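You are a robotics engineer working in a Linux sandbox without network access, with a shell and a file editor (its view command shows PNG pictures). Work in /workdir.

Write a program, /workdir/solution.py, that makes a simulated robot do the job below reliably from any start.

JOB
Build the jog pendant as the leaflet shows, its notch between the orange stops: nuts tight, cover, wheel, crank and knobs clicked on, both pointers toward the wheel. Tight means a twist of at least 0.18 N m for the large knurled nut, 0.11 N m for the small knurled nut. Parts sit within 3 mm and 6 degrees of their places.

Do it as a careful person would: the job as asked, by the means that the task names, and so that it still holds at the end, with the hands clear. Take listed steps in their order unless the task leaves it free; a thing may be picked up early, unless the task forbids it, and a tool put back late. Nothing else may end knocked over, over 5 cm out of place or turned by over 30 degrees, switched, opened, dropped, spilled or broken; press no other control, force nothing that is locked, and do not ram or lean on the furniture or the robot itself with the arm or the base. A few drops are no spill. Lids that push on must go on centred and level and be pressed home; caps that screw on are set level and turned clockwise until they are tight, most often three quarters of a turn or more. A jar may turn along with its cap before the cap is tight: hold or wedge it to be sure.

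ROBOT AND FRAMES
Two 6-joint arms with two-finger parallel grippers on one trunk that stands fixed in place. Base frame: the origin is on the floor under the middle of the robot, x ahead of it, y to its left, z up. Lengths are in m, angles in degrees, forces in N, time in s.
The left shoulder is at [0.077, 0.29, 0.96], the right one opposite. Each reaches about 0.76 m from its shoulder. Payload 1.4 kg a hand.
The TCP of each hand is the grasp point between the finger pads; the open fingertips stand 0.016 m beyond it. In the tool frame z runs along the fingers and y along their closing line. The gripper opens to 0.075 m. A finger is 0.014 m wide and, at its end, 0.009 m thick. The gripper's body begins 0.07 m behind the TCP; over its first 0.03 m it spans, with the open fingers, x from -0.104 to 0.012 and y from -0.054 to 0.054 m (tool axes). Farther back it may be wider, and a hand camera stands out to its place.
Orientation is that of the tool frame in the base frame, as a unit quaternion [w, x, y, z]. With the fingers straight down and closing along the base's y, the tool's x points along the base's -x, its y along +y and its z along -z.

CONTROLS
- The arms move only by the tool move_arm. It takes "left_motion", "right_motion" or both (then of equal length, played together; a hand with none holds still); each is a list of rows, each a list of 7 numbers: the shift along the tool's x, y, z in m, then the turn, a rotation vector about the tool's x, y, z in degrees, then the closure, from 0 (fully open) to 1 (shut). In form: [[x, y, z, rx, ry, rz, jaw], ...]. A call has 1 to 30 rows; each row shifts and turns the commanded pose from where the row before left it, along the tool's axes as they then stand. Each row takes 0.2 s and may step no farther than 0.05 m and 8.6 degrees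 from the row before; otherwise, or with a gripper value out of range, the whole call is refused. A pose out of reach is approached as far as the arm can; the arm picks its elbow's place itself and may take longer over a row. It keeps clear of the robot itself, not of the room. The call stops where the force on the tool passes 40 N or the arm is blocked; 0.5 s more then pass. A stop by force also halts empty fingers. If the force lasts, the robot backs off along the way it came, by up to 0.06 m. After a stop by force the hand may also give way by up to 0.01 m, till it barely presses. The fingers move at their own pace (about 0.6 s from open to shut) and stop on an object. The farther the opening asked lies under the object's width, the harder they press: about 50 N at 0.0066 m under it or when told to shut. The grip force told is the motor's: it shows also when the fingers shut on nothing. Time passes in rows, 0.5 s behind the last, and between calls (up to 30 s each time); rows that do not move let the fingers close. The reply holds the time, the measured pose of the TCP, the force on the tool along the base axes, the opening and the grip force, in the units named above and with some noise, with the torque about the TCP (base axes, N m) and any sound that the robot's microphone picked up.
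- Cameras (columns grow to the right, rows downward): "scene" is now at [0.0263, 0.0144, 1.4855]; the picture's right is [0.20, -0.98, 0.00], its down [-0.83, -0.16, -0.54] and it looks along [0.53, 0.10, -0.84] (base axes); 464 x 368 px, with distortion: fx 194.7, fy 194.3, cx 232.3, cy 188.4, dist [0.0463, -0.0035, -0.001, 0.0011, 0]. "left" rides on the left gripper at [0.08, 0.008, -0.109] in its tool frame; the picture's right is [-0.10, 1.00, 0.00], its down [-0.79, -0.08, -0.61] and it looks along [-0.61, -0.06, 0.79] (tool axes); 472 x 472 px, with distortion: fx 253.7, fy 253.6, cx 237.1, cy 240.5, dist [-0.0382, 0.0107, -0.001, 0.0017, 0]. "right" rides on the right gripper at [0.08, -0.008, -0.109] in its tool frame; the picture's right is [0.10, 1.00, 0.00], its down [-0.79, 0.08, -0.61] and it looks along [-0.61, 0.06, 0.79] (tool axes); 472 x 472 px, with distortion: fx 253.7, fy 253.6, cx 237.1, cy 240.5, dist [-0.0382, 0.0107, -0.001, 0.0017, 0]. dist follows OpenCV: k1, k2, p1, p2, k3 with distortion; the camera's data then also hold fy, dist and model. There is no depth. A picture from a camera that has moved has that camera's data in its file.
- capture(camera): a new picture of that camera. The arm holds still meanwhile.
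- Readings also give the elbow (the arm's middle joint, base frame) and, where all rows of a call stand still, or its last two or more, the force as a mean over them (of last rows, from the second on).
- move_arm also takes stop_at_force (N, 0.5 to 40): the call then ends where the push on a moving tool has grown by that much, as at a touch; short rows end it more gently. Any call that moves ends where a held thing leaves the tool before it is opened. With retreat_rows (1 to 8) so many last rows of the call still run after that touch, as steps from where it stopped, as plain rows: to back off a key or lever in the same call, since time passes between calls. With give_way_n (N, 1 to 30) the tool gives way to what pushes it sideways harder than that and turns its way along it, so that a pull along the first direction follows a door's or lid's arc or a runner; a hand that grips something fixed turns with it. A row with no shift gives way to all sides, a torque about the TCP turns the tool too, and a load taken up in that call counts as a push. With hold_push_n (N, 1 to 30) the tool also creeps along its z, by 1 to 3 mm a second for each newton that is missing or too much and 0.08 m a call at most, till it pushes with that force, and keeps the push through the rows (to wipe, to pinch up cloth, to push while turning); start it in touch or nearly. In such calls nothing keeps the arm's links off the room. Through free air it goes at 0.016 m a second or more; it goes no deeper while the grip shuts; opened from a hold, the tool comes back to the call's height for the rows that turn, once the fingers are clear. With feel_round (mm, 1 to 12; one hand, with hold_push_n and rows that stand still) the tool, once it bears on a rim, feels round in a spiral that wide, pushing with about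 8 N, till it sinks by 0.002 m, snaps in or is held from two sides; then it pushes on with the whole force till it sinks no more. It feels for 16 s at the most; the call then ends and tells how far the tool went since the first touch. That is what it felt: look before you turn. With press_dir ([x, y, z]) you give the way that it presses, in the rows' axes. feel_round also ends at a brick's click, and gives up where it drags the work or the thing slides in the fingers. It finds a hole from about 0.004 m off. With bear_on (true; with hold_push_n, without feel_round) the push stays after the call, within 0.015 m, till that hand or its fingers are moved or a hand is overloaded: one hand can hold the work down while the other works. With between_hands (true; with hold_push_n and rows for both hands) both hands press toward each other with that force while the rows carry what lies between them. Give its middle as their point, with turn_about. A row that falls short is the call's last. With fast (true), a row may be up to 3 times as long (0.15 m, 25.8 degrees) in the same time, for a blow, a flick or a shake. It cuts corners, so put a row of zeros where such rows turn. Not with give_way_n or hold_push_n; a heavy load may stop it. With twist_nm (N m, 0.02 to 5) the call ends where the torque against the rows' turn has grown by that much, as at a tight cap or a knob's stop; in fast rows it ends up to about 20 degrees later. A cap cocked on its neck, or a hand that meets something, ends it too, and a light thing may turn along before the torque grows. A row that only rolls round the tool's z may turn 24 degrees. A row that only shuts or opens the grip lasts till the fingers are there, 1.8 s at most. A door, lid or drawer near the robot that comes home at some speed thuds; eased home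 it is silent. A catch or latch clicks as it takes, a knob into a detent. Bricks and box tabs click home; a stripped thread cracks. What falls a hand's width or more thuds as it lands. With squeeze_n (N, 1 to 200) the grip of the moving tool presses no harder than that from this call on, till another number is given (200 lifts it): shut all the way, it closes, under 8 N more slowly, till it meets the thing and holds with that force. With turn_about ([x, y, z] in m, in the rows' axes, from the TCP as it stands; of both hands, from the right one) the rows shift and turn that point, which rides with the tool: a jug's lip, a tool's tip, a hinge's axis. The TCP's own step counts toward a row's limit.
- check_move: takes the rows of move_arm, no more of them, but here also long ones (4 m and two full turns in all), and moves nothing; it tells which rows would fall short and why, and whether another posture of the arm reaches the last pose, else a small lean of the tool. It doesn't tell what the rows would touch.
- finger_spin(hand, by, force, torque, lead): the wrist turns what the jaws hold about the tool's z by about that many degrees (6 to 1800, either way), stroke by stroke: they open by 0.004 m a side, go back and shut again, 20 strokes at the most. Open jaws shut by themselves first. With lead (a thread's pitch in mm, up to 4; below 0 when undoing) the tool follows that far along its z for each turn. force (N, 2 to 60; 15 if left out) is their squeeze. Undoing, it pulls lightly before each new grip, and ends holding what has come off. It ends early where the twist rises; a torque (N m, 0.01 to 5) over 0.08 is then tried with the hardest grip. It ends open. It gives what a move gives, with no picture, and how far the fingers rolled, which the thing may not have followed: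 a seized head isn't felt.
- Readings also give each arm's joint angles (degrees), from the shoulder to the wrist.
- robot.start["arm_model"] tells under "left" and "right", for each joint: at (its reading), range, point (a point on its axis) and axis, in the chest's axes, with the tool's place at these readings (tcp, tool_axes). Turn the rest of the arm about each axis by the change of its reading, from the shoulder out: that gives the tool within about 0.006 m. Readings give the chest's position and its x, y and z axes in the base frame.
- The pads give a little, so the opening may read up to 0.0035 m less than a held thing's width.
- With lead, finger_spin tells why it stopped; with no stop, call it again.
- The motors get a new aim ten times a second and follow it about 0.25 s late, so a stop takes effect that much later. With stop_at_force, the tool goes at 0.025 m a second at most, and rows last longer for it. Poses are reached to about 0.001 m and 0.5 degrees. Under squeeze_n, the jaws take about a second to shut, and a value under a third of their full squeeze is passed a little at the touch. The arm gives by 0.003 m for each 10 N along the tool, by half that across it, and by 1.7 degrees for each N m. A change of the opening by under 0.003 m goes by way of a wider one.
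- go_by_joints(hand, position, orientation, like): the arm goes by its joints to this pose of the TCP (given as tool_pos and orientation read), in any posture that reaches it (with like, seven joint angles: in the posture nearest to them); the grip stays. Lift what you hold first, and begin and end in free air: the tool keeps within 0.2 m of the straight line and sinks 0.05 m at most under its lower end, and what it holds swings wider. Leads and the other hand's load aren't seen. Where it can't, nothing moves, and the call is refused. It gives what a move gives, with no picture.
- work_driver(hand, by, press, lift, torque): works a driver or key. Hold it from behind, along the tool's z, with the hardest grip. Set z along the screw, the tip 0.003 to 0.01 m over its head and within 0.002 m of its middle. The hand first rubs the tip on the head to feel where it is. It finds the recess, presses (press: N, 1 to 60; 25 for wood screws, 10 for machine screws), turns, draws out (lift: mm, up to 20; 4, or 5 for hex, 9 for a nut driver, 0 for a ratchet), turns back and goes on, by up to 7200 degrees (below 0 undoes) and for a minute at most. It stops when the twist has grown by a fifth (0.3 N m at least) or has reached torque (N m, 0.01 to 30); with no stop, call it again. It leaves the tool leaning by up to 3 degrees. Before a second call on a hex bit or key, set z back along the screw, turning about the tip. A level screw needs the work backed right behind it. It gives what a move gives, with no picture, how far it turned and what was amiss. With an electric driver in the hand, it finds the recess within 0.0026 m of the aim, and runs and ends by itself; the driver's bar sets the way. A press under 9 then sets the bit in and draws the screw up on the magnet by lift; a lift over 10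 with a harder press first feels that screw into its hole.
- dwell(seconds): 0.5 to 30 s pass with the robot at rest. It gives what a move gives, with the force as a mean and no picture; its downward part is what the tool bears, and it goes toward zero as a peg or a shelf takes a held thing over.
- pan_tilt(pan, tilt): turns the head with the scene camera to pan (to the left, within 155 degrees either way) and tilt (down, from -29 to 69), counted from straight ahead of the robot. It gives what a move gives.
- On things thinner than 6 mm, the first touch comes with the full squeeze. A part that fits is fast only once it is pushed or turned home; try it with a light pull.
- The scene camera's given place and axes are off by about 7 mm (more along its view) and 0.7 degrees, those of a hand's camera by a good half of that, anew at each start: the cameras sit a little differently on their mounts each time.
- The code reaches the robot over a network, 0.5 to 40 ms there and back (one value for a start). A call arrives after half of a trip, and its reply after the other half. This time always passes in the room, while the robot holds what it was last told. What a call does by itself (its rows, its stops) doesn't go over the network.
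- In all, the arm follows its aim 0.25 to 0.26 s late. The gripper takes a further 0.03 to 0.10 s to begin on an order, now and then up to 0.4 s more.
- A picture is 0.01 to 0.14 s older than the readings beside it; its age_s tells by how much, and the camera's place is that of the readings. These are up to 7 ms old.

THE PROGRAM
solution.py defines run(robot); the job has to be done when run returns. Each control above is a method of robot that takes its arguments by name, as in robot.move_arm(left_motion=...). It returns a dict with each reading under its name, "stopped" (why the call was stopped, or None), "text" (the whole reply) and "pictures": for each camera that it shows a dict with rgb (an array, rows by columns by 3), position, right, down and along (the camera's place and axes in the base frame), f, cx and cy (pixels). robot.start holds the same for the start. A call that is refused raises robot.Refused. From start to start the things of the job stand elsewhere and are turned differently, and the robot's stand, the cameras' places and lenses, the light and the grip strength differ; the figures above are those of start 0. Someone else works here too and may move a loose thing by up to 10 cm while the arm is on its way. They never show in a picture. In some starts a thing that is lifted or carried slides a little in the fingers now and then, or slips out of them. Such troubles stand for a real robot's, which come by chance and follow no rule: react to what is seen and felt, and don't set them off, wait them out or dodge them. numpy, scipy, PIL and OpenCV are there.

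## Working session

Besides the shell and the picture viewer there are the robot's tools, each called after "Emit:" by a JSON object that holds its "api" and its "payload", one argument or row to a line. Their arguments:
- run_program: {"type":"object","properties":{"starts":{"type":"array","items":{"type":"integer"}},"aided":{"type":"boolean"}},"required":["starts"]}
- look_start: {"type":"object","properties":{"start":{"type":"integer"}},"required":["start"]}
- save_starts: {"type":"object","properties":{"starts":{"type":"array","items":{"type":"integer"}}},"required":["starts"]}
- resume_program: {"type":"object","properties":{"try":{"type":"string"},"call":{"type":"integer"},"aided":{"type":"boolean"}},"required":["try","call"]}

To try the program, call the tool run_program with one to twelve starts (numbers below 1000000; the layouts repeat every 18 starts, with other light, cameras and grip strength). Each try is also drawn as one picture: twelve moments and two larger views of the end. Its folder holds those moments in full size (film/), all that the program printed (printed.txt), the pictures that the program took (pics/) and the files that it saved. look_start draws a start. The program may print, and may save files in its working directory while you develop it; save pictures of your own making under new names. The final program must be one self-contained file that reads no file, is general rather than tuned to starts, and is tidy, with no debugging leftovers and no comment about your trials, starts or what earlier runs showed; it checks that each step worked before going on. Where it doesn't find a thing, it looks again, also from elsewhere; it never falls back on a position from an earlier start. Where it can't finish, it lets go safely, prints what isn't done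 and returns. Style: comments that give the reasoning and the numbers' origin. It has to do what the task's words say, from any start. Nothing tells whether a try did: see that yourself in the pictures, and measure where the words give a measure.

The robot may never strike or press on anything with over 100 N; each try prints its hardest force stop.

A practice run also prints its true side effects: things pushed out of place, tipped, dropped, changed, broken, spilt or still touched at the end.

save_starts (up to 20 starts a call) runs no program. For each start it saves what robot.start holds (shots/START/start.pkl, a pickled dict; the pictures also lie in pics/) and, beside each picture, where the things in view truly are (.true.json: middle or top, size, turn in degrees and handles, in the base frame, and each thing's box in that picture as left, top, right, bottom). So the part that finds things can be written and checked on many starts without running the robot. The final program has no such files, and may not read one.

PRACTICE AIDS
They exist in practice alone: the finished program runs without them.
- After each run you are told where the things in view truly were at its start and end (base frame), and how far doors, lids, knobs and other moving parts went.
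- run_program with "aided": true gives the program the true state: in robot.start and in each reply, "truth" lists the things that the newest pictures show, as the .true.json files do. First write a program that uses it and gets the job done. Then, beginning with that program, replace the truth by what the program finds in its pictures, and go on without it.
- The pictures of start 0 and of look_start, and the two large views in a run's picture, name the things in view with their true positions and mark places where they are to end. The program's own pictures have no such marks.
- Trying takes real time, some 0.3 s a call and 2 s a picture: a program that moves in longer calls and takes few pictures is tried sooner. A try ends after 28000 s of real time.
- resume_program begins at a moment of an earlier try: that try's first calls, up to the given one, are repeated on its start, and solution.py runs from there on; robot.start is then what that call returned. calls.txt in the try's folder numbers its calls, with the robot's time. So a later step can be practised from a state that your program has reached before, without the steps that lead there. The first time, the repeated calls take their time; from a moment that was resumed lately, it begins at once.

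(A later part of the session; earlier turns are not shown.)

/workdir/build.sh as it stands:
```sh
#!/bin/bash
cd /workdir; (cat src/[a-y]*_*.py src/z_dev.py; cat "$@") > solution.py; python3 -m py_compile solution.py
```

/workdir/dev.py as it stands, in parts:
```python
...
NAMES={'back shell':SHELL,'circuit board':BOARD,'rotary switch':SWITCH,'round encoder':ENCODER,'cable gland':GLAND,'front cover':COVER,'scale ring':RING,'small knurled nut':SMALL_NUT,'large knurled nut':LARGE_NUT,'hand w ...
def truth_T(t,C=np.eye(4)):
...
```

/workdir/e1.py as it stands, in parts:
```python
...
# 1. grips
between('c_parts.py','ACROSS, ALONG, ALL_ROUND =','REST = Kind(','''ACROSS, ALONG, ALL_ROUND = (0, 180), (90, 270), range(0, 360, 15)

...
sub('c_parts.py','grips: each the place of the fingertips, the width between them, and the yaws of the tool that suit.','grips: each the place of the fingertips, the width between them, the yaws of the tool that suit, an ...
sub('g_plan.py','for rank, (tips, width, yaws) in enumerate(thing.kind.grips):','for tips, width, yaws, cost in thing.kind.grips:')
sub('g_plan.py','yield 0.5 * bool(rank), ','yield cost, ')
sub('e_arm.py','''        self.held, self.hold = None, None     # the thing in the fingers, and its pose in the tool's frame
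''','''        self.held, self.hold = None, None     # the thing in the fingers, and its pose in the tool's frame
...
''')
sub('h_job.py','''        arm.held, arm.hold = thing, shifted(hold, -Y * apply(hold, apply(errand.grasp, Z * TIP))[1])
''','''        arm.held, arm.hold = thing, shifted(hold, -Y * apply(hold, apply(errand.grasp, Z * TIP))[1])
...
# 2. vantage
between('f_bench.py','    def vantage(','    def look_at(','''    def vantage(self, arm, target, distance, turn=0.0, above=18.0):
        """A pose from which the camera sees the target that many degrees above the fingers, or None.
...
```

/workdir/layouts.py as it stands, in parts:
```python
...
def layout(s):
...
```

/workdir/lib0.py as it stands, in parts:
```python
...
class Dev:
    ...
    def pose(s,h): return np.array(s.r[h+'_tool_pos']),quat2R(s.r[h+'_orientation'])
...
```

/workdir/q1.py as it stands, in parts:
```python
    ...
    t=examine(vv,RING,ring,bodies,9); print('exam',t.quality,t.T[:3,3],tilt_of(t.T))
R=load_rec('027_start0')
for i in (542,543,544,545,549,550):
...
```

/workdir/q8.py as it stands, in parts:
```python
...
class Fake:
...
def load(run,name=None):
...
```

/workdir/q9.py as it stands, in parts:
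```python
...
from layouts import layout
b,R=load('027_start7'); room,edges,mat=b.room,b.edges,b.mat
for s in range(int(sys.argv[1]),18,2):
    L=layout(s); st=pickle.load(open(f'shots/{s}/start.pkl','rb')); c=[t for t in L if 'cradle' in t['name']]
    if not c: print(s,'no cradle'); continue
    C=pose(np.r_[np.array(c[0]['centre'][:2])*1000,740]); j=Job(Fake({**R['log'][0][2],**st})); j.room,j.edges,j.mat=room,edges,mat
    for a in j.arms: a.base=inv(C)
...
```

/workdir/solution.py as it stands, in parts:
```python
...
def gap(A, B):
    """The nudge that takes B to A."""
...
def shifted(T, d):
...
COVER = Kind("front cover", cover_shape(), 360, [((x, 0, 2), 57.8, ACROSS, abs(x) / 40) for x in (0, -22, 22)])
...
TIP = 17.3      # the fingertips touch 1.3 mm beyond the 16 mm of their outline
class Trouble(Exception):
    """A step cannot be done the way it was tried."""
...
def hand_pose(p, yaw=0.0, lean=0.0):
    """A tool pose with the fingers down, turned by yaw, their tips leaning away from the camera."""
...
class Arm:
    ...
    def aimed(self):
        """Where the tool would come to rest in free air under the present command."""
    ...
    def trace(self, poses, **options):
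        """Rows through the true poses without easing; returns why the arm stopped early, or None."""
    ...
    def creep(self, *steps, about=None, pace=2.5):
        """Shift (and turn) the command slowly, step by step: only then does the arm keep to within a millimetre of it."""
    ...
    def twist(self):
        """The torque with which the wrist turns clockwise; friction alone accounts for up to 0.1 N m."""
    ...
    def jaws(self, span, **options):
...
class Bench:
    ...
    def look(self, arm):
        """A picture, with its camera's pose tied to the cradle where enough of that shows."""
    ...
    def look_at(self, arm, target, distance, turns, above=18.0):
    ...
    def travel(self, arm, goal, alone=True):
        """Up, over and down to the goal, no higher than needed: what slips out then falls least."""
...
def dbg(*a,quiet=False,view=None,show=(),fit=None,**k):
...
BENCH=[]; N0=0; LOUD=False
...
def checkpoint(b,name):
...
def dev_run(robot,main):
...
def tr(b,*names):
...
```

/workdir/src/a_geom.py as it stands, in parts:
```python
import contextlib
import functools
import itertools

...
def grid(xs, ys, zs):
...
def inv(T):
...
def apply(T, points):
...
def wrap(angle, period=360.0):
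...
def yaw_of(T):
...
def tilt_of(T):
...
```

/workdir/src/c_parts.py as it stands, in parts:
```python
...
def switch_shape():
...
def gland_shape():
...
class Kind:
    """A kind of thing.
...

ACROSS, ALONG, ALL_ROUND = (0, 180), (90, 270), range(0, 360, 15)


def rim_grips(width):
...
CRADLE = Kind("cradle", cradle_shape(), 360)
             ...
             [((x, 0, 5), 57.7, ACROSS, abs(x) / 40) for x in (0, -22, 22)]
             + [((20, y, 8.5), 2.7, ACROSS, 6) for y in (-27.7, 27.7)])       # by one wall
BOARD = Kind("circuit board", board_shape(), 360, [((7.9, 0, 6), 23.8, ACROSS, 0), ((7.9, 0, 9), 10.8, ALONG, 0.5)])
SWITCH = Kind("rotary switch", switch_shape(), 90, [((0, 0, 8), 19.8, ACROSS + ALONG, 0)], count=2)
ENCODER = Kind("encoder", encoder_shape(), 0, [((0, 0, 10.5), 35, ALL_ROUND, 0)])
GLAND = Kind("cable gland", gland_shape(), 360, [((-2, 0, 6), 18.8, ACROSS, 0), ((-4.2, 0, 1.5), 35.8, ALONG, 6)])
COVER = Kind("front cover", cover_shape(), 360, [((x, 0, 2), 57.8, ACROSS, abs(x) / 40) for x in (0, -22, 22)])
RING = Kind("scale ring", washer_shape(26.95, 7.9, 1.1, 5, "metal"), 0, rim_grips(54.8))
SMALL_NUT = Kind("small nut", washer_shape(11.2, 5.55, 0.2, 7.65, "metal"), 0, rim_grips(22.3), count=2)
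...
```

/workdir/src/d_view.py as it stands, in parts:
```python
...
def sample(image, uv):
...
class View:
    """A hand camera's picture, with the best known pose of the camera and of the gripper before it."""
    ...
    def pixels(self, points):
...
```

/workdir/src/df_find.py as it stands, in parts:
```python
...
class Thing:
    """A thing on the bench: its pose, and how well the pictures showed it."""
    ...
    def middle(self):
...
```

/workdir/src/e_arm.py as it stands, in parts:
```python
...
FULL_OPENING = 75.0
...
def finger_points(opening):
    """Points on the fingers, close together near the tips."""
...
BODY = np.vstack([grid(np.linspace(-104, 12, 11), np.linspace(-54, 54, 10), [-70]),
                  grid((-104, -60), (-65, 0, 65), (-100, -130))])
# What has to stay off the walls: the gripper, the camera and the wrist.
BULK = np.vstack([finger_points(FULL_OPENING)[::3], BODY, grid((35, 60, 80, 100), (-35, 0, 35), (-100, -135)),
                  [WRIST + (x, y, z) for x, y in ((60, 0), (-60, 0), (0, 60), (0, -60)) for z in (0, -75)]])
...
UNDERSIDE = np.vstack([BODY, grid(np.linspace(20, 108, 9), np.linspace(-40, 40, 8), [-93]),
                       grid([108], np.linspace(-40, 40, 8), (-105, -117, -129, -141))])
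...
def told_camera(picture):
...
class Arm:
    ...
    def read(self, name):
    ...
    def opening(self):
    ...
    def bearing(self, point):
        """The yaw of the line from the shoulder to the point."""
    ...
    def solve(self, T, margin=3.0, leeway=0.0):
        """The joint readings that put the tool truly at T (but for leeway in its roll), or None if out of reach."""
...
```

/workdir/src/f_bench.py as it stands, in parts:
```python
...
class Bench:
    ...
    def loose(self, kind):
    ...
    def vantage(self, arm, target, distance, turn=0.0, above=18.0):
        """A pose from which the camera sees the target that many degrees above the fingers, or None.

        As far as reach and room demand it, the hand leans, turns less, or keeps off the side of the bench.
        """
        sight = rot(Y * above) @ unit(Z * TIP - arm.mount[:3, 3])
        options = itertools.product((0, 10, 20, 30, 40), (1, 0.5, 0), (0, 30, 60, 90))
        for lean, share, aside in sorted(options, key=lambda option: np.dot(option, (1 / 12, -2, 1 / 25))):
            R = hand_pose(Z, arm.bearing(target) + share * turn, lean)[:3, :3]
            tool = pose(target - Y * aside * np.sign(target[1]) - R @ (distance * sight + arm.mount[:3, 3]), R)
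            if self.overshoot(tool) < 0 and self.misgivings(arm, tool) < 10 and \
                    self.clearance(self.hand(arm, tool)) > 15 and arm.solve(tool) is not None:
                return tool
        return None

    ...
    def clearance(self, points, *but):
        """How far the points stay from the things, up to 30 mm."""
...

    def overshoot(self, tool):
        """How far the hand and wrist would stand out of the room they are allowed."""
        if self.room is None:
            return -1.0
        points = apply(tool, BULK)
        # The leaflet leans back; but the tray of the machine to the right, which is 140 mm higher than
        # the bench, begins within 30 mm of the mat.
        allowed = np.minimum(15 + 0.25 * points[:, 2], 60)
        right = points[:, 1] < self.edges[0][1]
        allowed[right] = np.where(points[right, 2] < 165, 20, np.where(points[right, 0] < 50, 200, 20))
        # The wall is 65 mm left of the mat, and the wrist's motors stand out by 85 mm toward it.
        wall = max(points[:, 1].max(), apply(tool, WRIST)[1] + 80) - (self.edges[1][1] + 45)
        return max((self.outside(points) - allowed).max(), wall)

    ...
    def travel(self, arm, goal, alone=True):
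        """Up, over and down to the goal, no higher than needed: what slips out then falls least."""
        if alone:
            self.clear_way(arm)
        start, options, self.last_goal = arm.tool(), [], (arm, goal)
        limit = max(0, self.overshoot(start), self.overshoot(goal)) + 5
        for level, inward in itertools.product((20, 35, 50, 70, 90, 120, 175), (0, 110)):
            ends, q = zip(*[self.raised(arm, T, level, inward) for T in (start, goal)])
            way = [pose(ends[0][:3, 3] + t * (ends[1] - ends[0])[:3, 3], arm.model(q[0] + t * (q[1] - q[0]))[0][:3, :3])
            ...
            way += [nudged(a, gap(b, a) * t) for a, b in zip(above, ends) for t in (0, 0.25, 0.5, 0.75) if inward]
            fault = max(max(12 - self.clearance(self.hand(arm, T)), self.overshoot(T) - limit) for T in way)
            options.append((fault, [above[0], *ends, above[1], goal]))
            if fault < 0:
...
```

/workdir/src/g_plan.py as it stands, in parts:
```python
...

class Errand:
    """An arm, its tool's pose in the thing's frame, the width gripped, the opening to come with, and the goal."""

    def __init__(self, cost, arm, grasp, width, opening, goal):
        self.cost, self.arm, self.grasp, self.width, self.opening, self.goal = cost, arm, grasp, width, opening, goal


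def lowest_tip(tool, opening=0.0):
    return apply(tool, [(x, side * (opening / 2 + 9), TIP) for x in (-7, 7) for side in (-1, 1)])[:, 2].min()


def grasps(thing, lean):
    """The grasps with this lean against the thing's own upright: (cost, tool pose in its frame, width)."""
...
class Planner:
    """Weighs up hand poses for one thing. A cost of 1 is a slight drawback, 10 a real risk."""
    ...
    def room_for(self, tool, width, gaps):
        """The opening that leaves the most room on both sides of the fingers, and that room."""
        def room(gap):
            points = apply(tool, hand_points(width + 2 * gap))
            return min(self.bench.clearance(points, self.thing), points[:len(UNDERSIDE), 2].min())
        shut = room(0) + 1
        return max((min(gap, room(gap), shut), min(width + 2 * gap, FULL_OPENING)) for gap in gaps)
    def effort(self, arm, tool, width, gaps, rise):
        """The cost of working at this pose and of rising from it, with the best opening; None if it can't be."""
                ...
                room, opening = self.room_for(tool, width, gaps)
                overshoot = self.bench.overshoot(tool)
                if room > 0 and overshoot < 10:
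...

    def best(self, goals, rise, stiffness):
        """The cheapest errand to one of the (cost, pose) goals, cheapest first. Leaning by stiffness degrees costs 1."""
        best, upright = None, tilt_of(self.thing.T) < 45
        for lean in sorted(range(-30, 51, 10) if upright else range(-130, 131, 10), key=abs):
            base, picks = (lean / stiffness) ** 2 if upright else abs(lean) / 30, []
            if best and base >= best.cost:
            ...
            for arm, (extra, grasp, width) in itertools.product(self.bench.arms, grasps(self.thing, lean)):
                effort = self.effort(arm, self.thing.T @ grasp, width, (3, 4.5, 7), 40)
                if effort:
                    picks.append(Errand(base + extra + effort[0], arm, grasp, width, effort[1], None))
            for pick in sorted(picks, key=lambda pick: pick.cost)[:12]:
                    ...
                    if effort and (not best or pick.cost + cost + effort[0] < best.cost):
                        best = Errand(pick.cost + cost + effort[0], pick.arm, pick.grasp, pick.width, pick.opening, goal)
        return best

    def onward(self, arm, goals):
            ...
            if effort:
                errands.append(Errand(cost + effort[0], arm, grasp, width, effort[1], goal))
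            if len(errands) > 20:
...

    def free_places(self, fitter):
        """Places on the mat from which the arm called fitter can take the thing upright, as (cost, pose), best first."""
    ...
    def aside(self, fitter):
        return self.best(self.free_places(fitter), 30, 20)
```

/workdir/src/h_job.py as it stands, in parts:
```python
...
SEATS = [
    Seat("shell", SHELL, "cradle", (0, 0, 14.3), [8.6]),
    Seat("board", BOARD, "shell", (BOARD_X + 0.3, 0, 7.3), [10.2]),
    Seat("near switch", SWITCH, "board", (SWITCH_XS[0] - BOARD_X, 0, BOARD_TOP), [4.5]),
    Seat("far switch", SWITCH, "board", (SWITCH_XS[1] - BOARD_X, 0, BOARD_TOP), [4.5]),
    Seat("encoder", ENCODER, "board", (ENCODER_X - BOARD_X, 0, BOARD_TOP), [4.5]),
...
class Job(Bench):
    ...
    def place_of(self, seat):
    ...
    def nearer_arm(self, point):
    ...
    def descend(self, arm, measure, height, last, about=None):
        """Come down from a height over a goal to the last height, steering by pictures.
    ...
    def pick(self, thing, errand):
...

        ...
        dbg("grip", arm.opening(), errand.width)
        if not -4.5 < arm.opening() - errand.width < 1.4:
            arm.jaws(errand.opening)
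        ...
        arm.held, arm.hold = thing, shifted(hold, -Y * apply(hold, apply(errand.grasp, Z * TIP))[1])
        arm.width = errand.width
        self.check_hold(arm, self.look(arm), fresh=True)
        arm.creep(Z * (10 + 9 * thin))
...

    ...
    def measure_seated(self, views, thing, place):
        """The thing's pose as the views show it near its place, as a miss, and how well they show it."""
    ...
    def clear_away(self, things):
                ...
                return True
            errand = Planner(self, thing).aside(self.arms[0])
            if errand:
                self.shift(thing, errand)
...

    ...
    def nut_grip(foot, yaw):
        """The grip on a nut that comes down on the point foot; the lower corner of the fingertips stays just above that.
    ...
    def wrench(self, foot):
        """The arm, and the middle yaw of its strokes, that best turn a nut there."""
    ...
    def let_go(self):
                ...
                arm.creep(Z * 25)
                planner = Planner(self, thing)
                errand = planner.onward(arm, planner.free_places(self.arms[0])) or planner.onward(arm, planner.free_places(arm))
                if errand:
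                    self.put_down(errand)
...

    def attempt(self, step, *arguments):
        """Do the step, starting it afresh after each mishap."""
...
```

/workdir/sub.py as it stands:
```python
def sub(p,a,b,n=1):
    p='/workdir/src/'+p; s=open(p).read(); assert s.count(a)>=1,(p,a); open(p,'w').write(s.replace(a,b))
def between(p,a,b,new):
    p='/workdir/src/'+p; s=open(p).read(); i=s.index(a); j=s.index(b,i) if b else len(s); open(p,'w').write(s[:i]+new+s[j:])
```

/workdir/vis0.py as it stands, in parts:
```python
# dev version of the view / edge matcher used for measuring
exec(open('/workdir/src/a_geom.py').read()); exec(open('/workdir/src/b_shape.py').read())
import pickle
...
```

```bash
cd /workdir; cat > q10.py <<'EOF'
from q8 import *
from layouts import layout
out={}
for s in range(18):
    L=layout(s); st=pickle.load(open(f'shots/{s}/start.pkl','rb')); c=[t for t in L if 'cradle' in t['name']]
    p=st['pictures']['scene']; H=told_camera(p); v=View(p,H,[]); im=v.image; w=cv2.dilate(np.log(im[...,0]+9)-np.log(im[...,2]+9),np.ones((5,5)))
    sc={(x,y):sample(w,v.pixels(CRADLE.shape.paints[0][1]+(x,y,740))[None]).mean()+sample(w,v.pixels(CRADLE.shape.paints[1][1]+(x,y,740))[None]).mean() for x in (350,400,450,500) for y in range(-70,240,50)}
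    best=sorted(sc,key=sc.get)[::-1]; print(s,c and c[0]['centre'][:2],[(k,round(float(sc[k]),1)) for k in best[:2]]); out[s]=best[0]
pickle.dump(out,open('cradles.pkl','wb'))
EOF
python3 q10.py
```

```text
0 [0.45, 0.08] [((450, 80), 1.4), ((450, 30), 0.5)]
1 [0.45, 0.03] [((450, 30), 0.9), ((450, -20), 0.4)]
2 [] [((400, 130), 1.1), ((400, 180), 0.6)]
3 [] [((450, 180), 1.0), ((450, 130), 0.4)]
4 [0.45, 0.03] [((450, 30), 0.5), ((450, -20), 0.1)]
5 [0.4, 0.13] [((400, 130), 1.3), ((400, 80), 0.5)]
6 [] [((400, 130), 1.4), ((400, 80), 0.6)]
7 [] [((400, 80), 1.3), ((400, 30), 0.6)]
8 [0.4, 0.08] [((400, 80), 1.2), ((400, 30), 0.5)]
9 [0.4, 0.13] [((400, 130), 1.2), ((400, 80), 0.5)]
10 [] [((450, 180), 1.2), ((500, -70), 0.8)]
11 [0.4, 0.18] [((400, 180), 1.2), ((400, 230), 0.5)]
12 [] [((400, 80), 1.6), ((400, 30), 0.7)]
13 [] [((400, 30), 1.3), ((400, 80), 0.6)]
14 [] [((450, 80), 1.3), ((450, 30), 0.5)]
15 [] [((500, 30), 1.0), ((500, -20), 0.4)]
16 [] [((500, -20), 0.1), ((500, 30), 0.1)]
17 [] [((450, 130), 0.7), ((500, 130), 0.6)]
```

```bash
cd /workdir; cat > e5.py <<'EOF'
from sub import *
sub('c_parts.py','''GLAND = Kind("cable gland", gland_shape(), 360, [((-2, 0, 6), 18.8, ACROSS, 0), ((-4.2, 0, 1.5), 35.8, ALONG, 6)])''',
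'''GLAND = Kind("cable gland", gland_shape(), 360,
             [((-2, 0, 6), 18.8, ACROSS, 0), ((-4.2, 0, 1.5), 35.8, ALONG, ROUGH),
              ((0, 0, 5), 22.5, (22, 158, 202, 338), ROUGH + 2)])                 # askew, by its corners''')
sub('c_parts.py','ACROSS, 6) for y in (-27.7, 27.7)])       # by one wall','ACROSS, ROUGH) for y in (-27.7, 27.7)])    # by one wall')
sub('c_parts.py','ACROSS, ALONG, ALL_ROUND = (0, 180), (90, 270), range(0, 360, 15)\n','''ACROSS, ALONG, ALL_ROUND = (0, 180), (90, 270), range(0, 360, 15)
ROUGH = 6       # the cost of a grip that only serves to get a thing out of a corner
''')
sub('g_plan.py','''    def best(self, goals, rise, stiffness):
        """The cheapest errand to one of the (cost, pose) goals, cheapest first. Leaning by stiffness degrees costs 1."""
        best, upright = None, tilt_of(self.thing.T) < 45
        for lean in sorted(range(-30, 51, 10) if upright else range(-130, 131, 10), key=abs):
''','''    def best(self, goals, rise, stiffness, rough=False):
        """The cheapest errand to one of the (cost, pose) goals, cheapest first. Leaning by stiffness degrees costs 1."""
        best, upright = None, tilt_of(self.thing.T) < 45
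        for lean in sorted([*range(-30, 51, 10), 35, 45] if upright else range(-130, 131, 10), key=abs):
''')
sub('g_plan.py','''                effort = self.effort(arm, self.thing.T @ grasp, width, (3, 4.5, 7), 40)
''','''                effort = (rough or extra < ROUGH) and self.effort(arm, self.thing.T @ grasp, width, (3, 4.5, 7), 40)
''')
sub('g_plan.py','self.best(self.free_places(fitter), 30, 20)','self.best(self.free_places(fitter), 30, 20, rough=True)')
sub('g_plan.py','''            return min(self.bench.clearance(points, self.thing), points[:len(UNDERSIDE), 2].min())
''','''            return min(self.bench.clearance(points, self.thing), points[:len(UNDERSIDE), 2].min() + 6)
''')
EOF
python3 e5.py; python3 - <<'EOF'
import pickle,glob,re
out=pickle.load(open('/workdir/cradles.pkl','rb'))
for f in glob.glob('/workdir/runs/*_start1[5-7]/rec.pkl'):
    R=pickle.load(open(f,'rb'))
    c=[t['centre'] for l in R['log'] for t in l[2].get('truth',[]) if 'cradle' in t['name']]
    print(f,c[:1])
EOF
grep -l "" runs/*start1[5-7]/printed.txt
```

```text
/workdir/runs/022_start16/rec.pkl []
/workdir/runs/011_start17/rec.pkl [[0.45, 0.13, 0.752]]
/workdir/runs/019_start16/rec.pkl [[0.45, 0.18, 0.752]]
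runs/011_start17/printed.txt
runs/019_start16/printed.txt
runs/022_start16/printed.txt
```

```bash
cd /workdir; python3 - <<'EOF'
import pickle
out=pickle.load(open('/workdir/cradles.pkl','rb')); out.update({15:(450,30),16:(450,180)}); pickle.dump(out,open('/workdir/cradles.pkl','wb'))
s=open('/workdir/q9.py').read()
s=s.replace("    if not c: print(s,'no cradle'); continue\n","").replace("np.r_[np.array(c[0]['centre'][:2])*1000,740]","np.r_[pickle.load(open('cradles.pkl','rb'))[s],740]").replace('027_start7','027_start0')
open('/workdir/q9.py','w').write(s)
EOF
(python3 q9.py 0 > q9a.txt 2>&1 &  python3 q9.py 1 > q9b.txt 2>&1; wait); sort -n q9a.txt q9b.txt | sed 's/.board rest., .ring peg., .crank block.//'
```

```text
0 15 missing ['crank', ] | rotary switch [213. -28.] yaw 67 cost 6.2 v2 ; knob [211. -74.] yaw 0 cost 14.2 v2
1 16 missing [] | scale ring [ -73. -328.] yaw -72 cost 7.6 v0 ; small nut [  30. -281.] yaw 36 cost 4.7 v1
2 17 missing ['ring peg', 'crank block'] | back shell [ 64. 354.] yaw 5 cost 6.4 v2
3 15 missing ['crank', ] | encoder [217. 230.] yaw -33 cost 3.3 v1
4 16 missing ['knob', 'ring peg', 'crank block'] | cable gland [-98. 362.] yaw 174 cost 21.1 v2 ; small nut [  -6. -308.] yaw 4 cost 11.2 v2
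5 15 missing ['rotary switch', ] | 
6 17 missing ['board rest', 'crank block'] | circuit board [ 39. 372.] yaw 179 cost 6.5 v2 ; cable gland [-75. 350.] yaw 29 cost 9.4 v2 ; small nut [  21. -315.] yaw 1 cost 0.7 v0
7 17 missing ['board rest', 'ring peg'] | crank [ 205. -215.] yaw 136 cost 2.6 v0 ; small nut [  -4. -303.] yaw 9 cost 0.7 v0 ; small nut [  48. -286.] yaw -172 cost 0.8 v0 ; knob [164. -56.] yaw 10 cost 3.1 v0 ; knob [ 160. -125.] yaw -2 cost 2.2 v0
8 16 missing ['cable gland', 'ring peg', 'crank block'] | small nut [  40. -295.] yaw -68 cost None v2
9 15 missing ['rotary switch', ] | 
10 16 missing [] | rotary switch [ 92. 368.] yaw 35 cost None v2 ; small nut [  60. -344.] yaw 140 cost 7.4 v2
11 15 missing ['encoder', ] | cable gland [ 74. 375.] yaw -133 cost None v2
12 17 missing ['ring peg', 'crank block'] | hand wheel [ 151. -217.] yaw -12 cost 6.7 v2
13 17 missing ['board rest', 'crank block'] | scale ring [ 137. -282.] yaw -179 cost None v1 ; small nut [ -20. -309.] yaw 23 cost 1.5 v0 ; small nut [  39. -279.] yaw 35 cost 1.5 v0 ; knob [ 167. -109.] yaw 22 cost 2.4 v0
14 16 missing [] | rotary switch [-22. 367.] yaw 13 cost 12.9 v2 ; cable gland [228. 303.] yaw -68 cost 10.3 v2 ; hand wheel [ 157. -220.] yaw -40 cost 11.5 v2
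15 17 missing ['board rest', 'crank block'] | scale ring [ -16. -293.] yaw -85 cost 2.6 v0 ; hand wheel [187. -76.] yaw -7 cost 4.9 v0 ; small nut [ 180. -247.] yaw -37 cost 3.8 v0 ; small nut [ 134. -275.] yaw -21 cost 2.0 v0 ; knob [ 172. -191.] yaw 25 cost 3.9 v0
16 14 missing ['rotary switch', 'knob', ] | cable gland [-120.  217.] yaw -53 cost 1.8 v1
17 17 missing ['board rest', 'crank block'] | cable gland [-110.  290.] yaw -126 cost 9.4 v2 ; small nut [  15. -298.] yaw 131 cost 1.7 v0
```

```bash
cd /workdir; sed -i "s/j=Job(Fake({\*\*R\['log'\]\[0\]\[2\],\*\*st}))/j=Job(Fake(R['log'][0][2]))/" q9.py; cat > q11.py <<'EOF'
from q8 import *
from layouts import layout
b,R=load('027_start0'); room,edges,mat=b.room,b.edges,b.mat
def bench(s):
    L=layout(s); C=pose(np.r_[pickle.load(open('cradles.pkl','rb'))[s],740]); j=Job(Fake(R['log'][0][2])); j.room,j.edges,j.mat=room,edges,mat
    for a in j.arms: a.base=inv(C)
    j.things+=[Thing(NAMES[t['name']],truth_T(t,C)) for t in L if 'cradle' not in t['name']]
    for t in j.things[1:]:
        if t.T[2,3]<2.5: t.T[2,3]=0
    return j
if __name__=='__main__':
  print(edges)
  for s,kind,p in ((10,SWITCH,(92,368)),(11,GLAND,(74,375)),(4,GLAND,(-98,362)),(13,RING,(137,-282)),(8,SMALL_NUT,(40,-295))):
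    j=bench(s); t=min(j.loose(kind),key=lambda t:np.linalg.norm(t.middle[:2]-p)); P=Planner(j,t); arm=j.nearer_arm(t.middle)
    print(s,kind.name,t.T[:3,3],[(o.kind.name,(o.T[:3,3]-t.T[:3,3]).round()) for o in j.things if o is not t and np.linalg.norm(o.middle-t.middle)<75], 'bearing',arm.bearing(t.middle))
    rows=[]
    for lean in (0,20,30,35,40,45,50):
        for c,g,w in grasps(t,lean):
            T=t.T@g; q=arm.solve(T,margin=4)
            if q is not None: rows.append((j.overshoot(T),lean,wrap(yaw_of(T@pose(yaw=180))),c,P.room_for(T,w,(3,4.5,7))[0],q[2],q[4],q[5]))
    rows=np.array(rows); print(rows[np.argsort(np.maximum(rows[:,0],0)-rows[:,4])[:4]].round())
EOF
python3 q11.py
```

```text
(array([-127.5, -370. ]), array([267.5, 370. ]))
10 rotary switch [ 92. 368.   0.] [] bearing 27.155708391724662
[[ 20.  50.  35.   0.   0. 106.  98.   6.]
 [ 26.  45.  35.   0.   5. 100.  97.   7.]
 [ 29.  40.  35.   0.   7.  94.  96.   7.]
 [ 32.  35.  35.   0.   7.  87.  95.   7.]]
11 cable gland [ 74.14 374.93   0.  ] [] bearing 31.53407198712113
[[ 11.  50.  69.   8.   1. 112. 124.  34.]
 [ 17.  45.  69.   8.   2. 108. 120.  36.]
 [ 22.  40.  69.   8.   2. 103. 117.  37.]
 [ 26.  35.  69.   8.   2.  98. 113.  37.]]
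4 cable gland [-98.18 362.44   0.  ] [] bearing 17.458974092341926
[[-10.  45.  84.   6.   7. 133. 135.  83.]
 [ -4.  40.  84.   6.   7. 133. 130.  80.]
 [  1.  35.  84.   6.   7. 133. 124.  77.]
 [-15.  50.  84.   6.   1. 133. 140.  86.]]
13 scale ring [ 137. -282.    0.] [] bearing 5.6808908179659525
[[ -2.   0. -89.   0.   7.  68.  90.  89.]
 [-15.   0.   1.   0.   7.  37.  90.   4.]
 [-15.   0. -14.   0.   7.  40.  90.  18.]
 [  0.   0. -29.   0.   7.  44.  90.  32.]]
8 small nut [  40. -295.    0.] [('scale ring', array([ 18., -11.,   6.])), ('small nut', array([-57., -17.,   0.]))] bearing 12.520835567904353
[[ -8.  20.  22.   0.  -0. 115.  87.  -9.]
 [  0.  30.  22.   0.  -1. 127.  85.  -9.]
 [ -5.   0.  37.   0.  -1.  88.  90. -22.]
 [-15.   0.  -8.   0.  -1.  87.  90.  18.]]
```

```bash
cd /workdir; cat > e6.py <<'EOF'
from sub import *
sub('c_parts.py','''((0, 0, 5), 22.5, (22, 158, 202, 338), ROUGH + 2)])                 # askew, by its corners''','''((-2, 0, 5), 33, (25, 40, 140, 155, 205, 220, 320, 335), ROUGH + 2)])     # askew, by its corners''')
sub('c_parts.py','''SWITCH = Kind("rotary switch", switch_shape(), 90, [((0, 0, 8), 19.8, ACROSS + ALONG, 0)], count=2)''','''SWITCH = Kind("rotary switch", switch_shape(), 90,
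              [((0, 0, 8), 19.8, ACROSS + ALONG, 0), ((0, 0, 20), 9.8, ALL_ROUND, ROUGH)], count=2)''')
sub('e_arm.py','''# What has to stay off the walls: the gripper, the camera and the wrist.
BULK = np.vstack([finger_points(FULL_OPENING)[::3], BODY, grid(''','''# What has to stay off the walls besides the fingers: the gripper's body, the camera and the wrist.
BULK = np.vstack([BODY, grid(''')
sub('f_bench.py','def overshoot(self, tool):','def overshoot(self, tool, opening):')
sub('f_bench.py','points = apply(tool, BULK)','points = apply(tool, np.vstack([BULK, finger_points(round(opening))]))')
sub('f_bench.py','if self.overshoot(tool) < 0 and','if self.overshoot(tool, arm.opening()) < 0 and')
sub('f_bench.py','limit = max(0, self.overshoot(start), self.overshoot(goal)) + 5','limit = max(0, *[self.overshoot(T, arm.opening()) for T in (start, goal)]) + 5')
sub('f_bench.py','self.overshoot(T) - limit)','self.overshoot(T, arm.opening()) - limit)')
sub('g_plan.py','self.bench.overshoot(tool)','self.bench.overshoot(tool, opening)')
sub('g_plan.py','''    """An arm, its tool's pose in the thing's frame, the width gripped, the opening to come with, and the goal."""

    def __init__(self, cost, arm, grasp, width, opening, goal):
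        self.cost, self.arm, self.grasp, self.width, self.opening, self.goal = cost, arm, grasp, width, opening, goal
''','''    """An arm, its tool's pose in the thing's frame, the width gripped, the opening to come with, and the goal."""

    cost: float
    arm: Arm
    grasp: np.ndarray
    width: float
    opening: float
    rough: bool = False
    goal: np.ndarray = None
''')
sub('g_plan.py','class Errand:','@dataclasses.dataclass\nclass Errand:')
sub('a_geom.py','import contextlib\n','import contextlib\nimport dataclasses\n')
sub('g_plan.py','Errand(base + extra + effort[0], arm, grasp, width, effort[1], None)','Errand(base + extra + effort[0], arm, grasp, width, effort[1], extra >= ROUGH)')
sub('g_plan.py','Errand(pick.cost + cost + effort[0], pick.arm, pick.grasp, pick.width, pick.opening, goal)','dataclasses.replace(pick, cost=pick.cost + cost + effort[0], goal=goal)')
sub('g_plan.py','Errand(cost + effort[0], arm, grasp, width, effort[1], goal)','Errand(cost + effort[0], arm, grasp, width, effort[1], goal=goal)')
sub('h_job.py','''        if not -4.5 < arm.opening() - errand.width < 1.4:''','''        # The pads give by up to 3.5 mm; a thing that is taken askew may turn till it lies flat against them.
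        if not -max(4.5, errand.rough * errand.width / 2) < arm.opening() - errand.width < 1.4:''')
sub('h_job.py','        arm.width = errand.width\n','        arm.width = min(errand.width, arm.opening() + 3.5)\n')
sub('h_job.py','''            errand = Planner(self, thing).aside(self.arms[0])
''','''            planner = Planner(self, thing)
            errand = planner.aside(self.arms[0]) or planner.aside(self.arms[1])
''')
EOF
python3 e6.py; ./build.sh t_job.py; (python3 q9.py 0 > q9a.txt 2>&1 &  python3 q9.py 1 > q9b.txt 2>&1; wait); sort -n q9a.txt q9b.txt | sed 's/.board rest., .ring peg., .crank block.//'
```

```text
0 15 missing ['crank', ] | rotary switch [213. -28.] yaw 67 cost 6.2 v2 ; knob [211. -74.] yaw 0 cost 14.2 v2
1 16 missing [] | scale ring [ -73. -328.] yaw -72 cost 7.8 v2
2 17 missing ['ring peg', 'crank block'] | back shell [ 64. 354.] yaw 5 cost 6.3 v2
3 15 missing ['crank', ] | 
4 16 missing ['knob', 'ring peg', 'crank block'] | cable gland [-98. 362.] yaw 174 cost 16.6 v2 ; small nut [  -6. -308.] yaw 4 cost 11.2 v2
5 15 missing ['rotary switch', ] | 
6 17 missing ['board rest', 'crank block'] | circuit board [ 39. 372.] yaw 179 cost 6.5 v2 ; cable gland [-75. 350.] yaw 29 cost 9.4 v2
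7 17 missing ['board rest', 'ring peg'] | 
8 16 missing ['cable gland', 'ring peg', 'crank block'] | small nut [  40. -295.] yaw -68 cost None v2
9 15 missing ['rotary switch', ] | 
10 16 missing [] | rotary switch [ 92. 368.] yaw 35 cost 11.5 v2 ; small nut [  60. -344.] yaw 140 cost 9.2 v2
11 15 missing ['encoder', ] | cable gland [ 74. 375.] yaw -133 cost 29.2 v2
12 17 missing ['ring peg', 'crank block'] | hand wheel [ 151. -217.] yaw -12 cost 6.8 v2
13 17 missing ['board rest', 'crank block'] | scale ring [ 137. -282.] yaw -179 cost None v2
14 16 missing [] | rotary switch [-22. 367.] yaw 13 cost 8.5 v2 ; cable gland [228. 303.] yaw -68 cost 10.3 v2 ; hand wheel [ 157. -220.] yaw -40 cost 11.5 v2
15 17 missing ['board rest', 'crank block'] | 
16 14 missing ['rotary switch', 'knob', ] | 
17 17 missing ['board rest', 'crank block'] | cable gland [-110.  290.] yaw -126 cost 9.0 v2
```

```bash
cd /workdir; cat > e7.py <<'EOF'
from sub import *
between('h_job.py','    # --- A cover that has sprung off','    # --- The whole','''    # --- Checking and mending

    def amiss(self, seats):
        """Look the pendant over from three sides; returns those of the seats whose parts do not show in their places."""
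        middle = self.seated["cover"].middle
        views, faulty = self.look_at(self.nearer_arm(middle), middle + (0, 0, 15), 215, (-45, 0, 45)), []
        for seat in seats:
            thing, place = self.seated[seat.name], shifted(self.place_of(seat), -Z * self.THREAD * (seat.name in self.tight))
            miss, quality = self.measure_seated(views, thing, place) if views else (None, 0)
            if quality < 0.2 or np.linalg.norm(miss[:2]) > 3 or abs(miss[2]) > 4 or abs(miss[5]) > 6:
                faulty.append(seat)
        return faulty

    def visit(self, thing, grasps, width, opening):
        """Bring a hand to the easiest of these poses in the frame of a part of the pendant; returns the arm."""
        planner = Planner(self, thing)
        efforts = [(planner.effort(arm, thing.T @ grasp, width, (2,), 40), arm, thing.T @ grasp)
                   for grasp in grasps for arm in self.arms]
        efforts = [(effort[0], arm, tool) for effort, arm, tool in efforts if effort]
        if not efforts:
            raise Trouble(f"no arm can get at the {thing.kind.name}")
        arm, tool = min(efforts, key=lambda effort: effort[0])[1:]
        arm.jaws(opening, squeeze_n=200)
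        self.travel(arm, shifted(tool, Z * 30))
        self.descend(arm, lambda: self.look(arm) and gap(tool, arm.tool()), 30, 22)
        arm.creep(-Z * 22)
        return arm

    def sprung(self):
        """Whether fewer parts are clicked on than have been."""
        return self.link.clicks < sum(seat.clicks for seat in SEATS if seat.name in self.seated)

    def mend(self):
        """A part has sprung off. Fit it anew if it has left its place; else press all clicked parts on again."""
        tops = [seat for seat in SEATS if seat.clicks and seat.name in self.seated and seat.kind is not COVER]
        for seat in self.amiss(tops) if tops else []:
            self.seated.pop(seat.name).fixed = False
        cover = self.seated["cover"]
        for x in (-30, 30) if not tops else ():      # gripping cover and shell at once squares them
            arm = self.visit(cover, [hand_pose((x, 0, -6), 0, lean) @ pose(-Z * TIP) for lean in (0, 15, 30)], 58, 70)
            arm.jaws(0, squeeze_n=20)
            arm.jaws(70, squeeze_n=200)
        targets = [(self.seated[seat.name], [0], [0]) for seat in tops if seat.name in self.seated]
        for thing, xs, ys in targets + [(cover, xs, (-22, 0, 22)) for xs in ((10, -27), (-27, -64))]:
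            if self.sprung():
                arm = self.visit(thing, [hand_pose(spot, yaw, lean) @ pose(-Z * TIP) for lean in (0, 15)
                                         for spot in grid(xs, ys, [thing.kind.height + 1]) for yaw in range(-90, 91, 45)], 0, 0)
                arm.creep(-Z * 25)
                arm.creep(Z * 35)
        if self.sprung():
            raise Trouble("a part has sprung off and does not click on again")

''')
between('h_job.py','    def sprung(self):\n        """Whether fewer parts are clicked on than have been."""\n        return self.link.clicks < sum(seat.clicks for seat in SEATS if seat.name in self.seated)\n\n    def build',None,'''    def undone(self):
        return [seat for seat in SEATS if seat.name not in (self.tight if seat.twist else self.seated)]

    def build(self):
        """Go through the leaflet's steps; returns the seats whose parts look wrong in the end."""
        if self.room is None:
            self.attempt(self.find_cradle)
            self.attempt(self.survey)
        for _ in range(2 * len(SEATS) + 6):
            for seat in self.undone()[:1]:
                self.attempt(self.tighten if seat.name in self.seated else self.mount, seat)
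                checkpoint(self, seat.name + (" tight" if seat.name in self.tight else " on"))
                dbg("DONE", seat.name, self.link.clicks, tr(self, "nut", "cover", "knob", "wheel", "crank"))
                if self.sprung():
                    self.attempt(self.mend)
        return self.attempt(self.amiss, [seat for seat in SEATS[5:] if seat.name in self.seated])     # those that show

    def leave(self):
        """Set down what is held and take the hands away, as far as that can be done."""
        with contextlib.suppress(Trouble):
            self.attempt(self.let_go)
        for arm in self.arms:
            with contextlib.suppress(Trouble):
                self.attempt(self.park, arm)


def run(robot):
    job, faulty = Job(robot), []
    BENCH[:] = [job]  # dbg
    try:
        faulty = job.build()
    except Trouble as trouble:
        print(f"Stopped, because {trouble}.")
    finally:
        job.leave()
    if job.undone():
        print("Not done: " + ", ".join(seat.name for seat in job.undone()) + ".")
    if faulty:
        print("Fitted, but not seen in the right place: " + ", ".join(seat.name for seat in faulty) + ".")
    if not job.undone() and not faulty:
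        print("The pendant is built.")
''')
EOF
python3 e7.py; cat > t_job.py <<'EOF'
_run=run
def run(robot): dev_run(robot,_run)
EOF
cat > t_exp.py <<'EOF'
_run=run
_tighten=Job.tighten
def _yaw(job,x,name):
    T=job.link.state.get('truth',[]); tr(job)
    return [t['yaw'] for t in T if name in t['name'] and hasattr(tr,'c') and abs(t['centre'][0]*1000-tr.c[0]-x)<4 and abs(t['centre'][1]*1000-tr.c[1])<4]
def tighten(self,seat):
    _tighten(self,seat)
    if seat.name=='far nut' or hasattr(seat,'probed'): return
    seat.probed=True
    nut,foot=self.seated[seat.name],self.place_of(seat)[:3,3]-Z*self.THREAD
    arm,middle=self.wrench(foot); w=2*nut.kind.radius
    def measure():
        self.look(arm); return gap(self.nut_grip(foot,middle-10),arm.tool())
    arm.jaws(w+8,squeeze_n=200); self.travel(arm,shifted(self.nut_grip(foot,middle-10),Z*25)); self.descend(arm,measure,25,15); arm.creep(-Z*15)
    for T in (0.08,0.11,0.14,0.18,0.22,0.26):
        arm.trace([self.nut_grip(foot,middle-20),self.nut_grip(foot,middle-10)]); m=measure(); y0=_yaw(self,foot[0],'nut')
        arm.jaws(0,squeeze_n=35)
        st=arm.trace([self.nut_grip(foot,y) for y in middle-10+np.linspace(0.7,20,29)],twist_nm=T); y=yaw_of(arm.aimed()@pose(yaw=180))-middle+10; tz=arm.twist()
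        arm.jaws(w+8,squeeze_n=200); self.look(arm); y1=_yaw(self,foot[0],'nut')
        dbg('UNDO',seat.name,T,'hand',y,'tz',tz,'nut',y0,y1,st and st[:50])
        if not st: break
    arm.creep(Z*22); _tighten(self,seat)
Job.tighten=tighten
def run(robot): dev_run(robot,_run)
EOF
./build.sh t_exp.py; python3 -m pyflakes solution.py 2>&1 | head; sed -n '/def mend/,/def let_go/p' src/h_job.py | tail -8; cat ev
```

```text
python3.13: No module named pyflakes
                arm.creep(-Z * 25)
                arm.creep(Z * 35)
        if self.sprung():
            raise Trouble("a part has sprung off and does not click on again")

    # --- The whole

    def let_go(self):
#!/bin/bash
# ev run [from to] : key events
d=$(ls -d /workdir/runs/$1 | tail -1)
awk -v a=${2:-0} -v b=${3:-99999} '($1+0>=a && $1+0<=b)' $d/log.txt | grep -E "${P:-errand|relay|TROUBLE|>>|seated|found|gone|flip}" | grep -v "stops so far: [0-9]*, the hardest at [0-9]* N$" | sed 's/   */ /g; s/^ //; s/-0\.0\([] ]\)/0\1/g; s/\([ []\)0\.0\([] ]\)/\10\2/g; s/>> move_arm //; s/\[True, True\]//; s/; the commanded pose.*//; s/(the readings are.*//; s/\.00 / /g; s/ [0-9]*s / /' | cut -c1-${W:-120}
```

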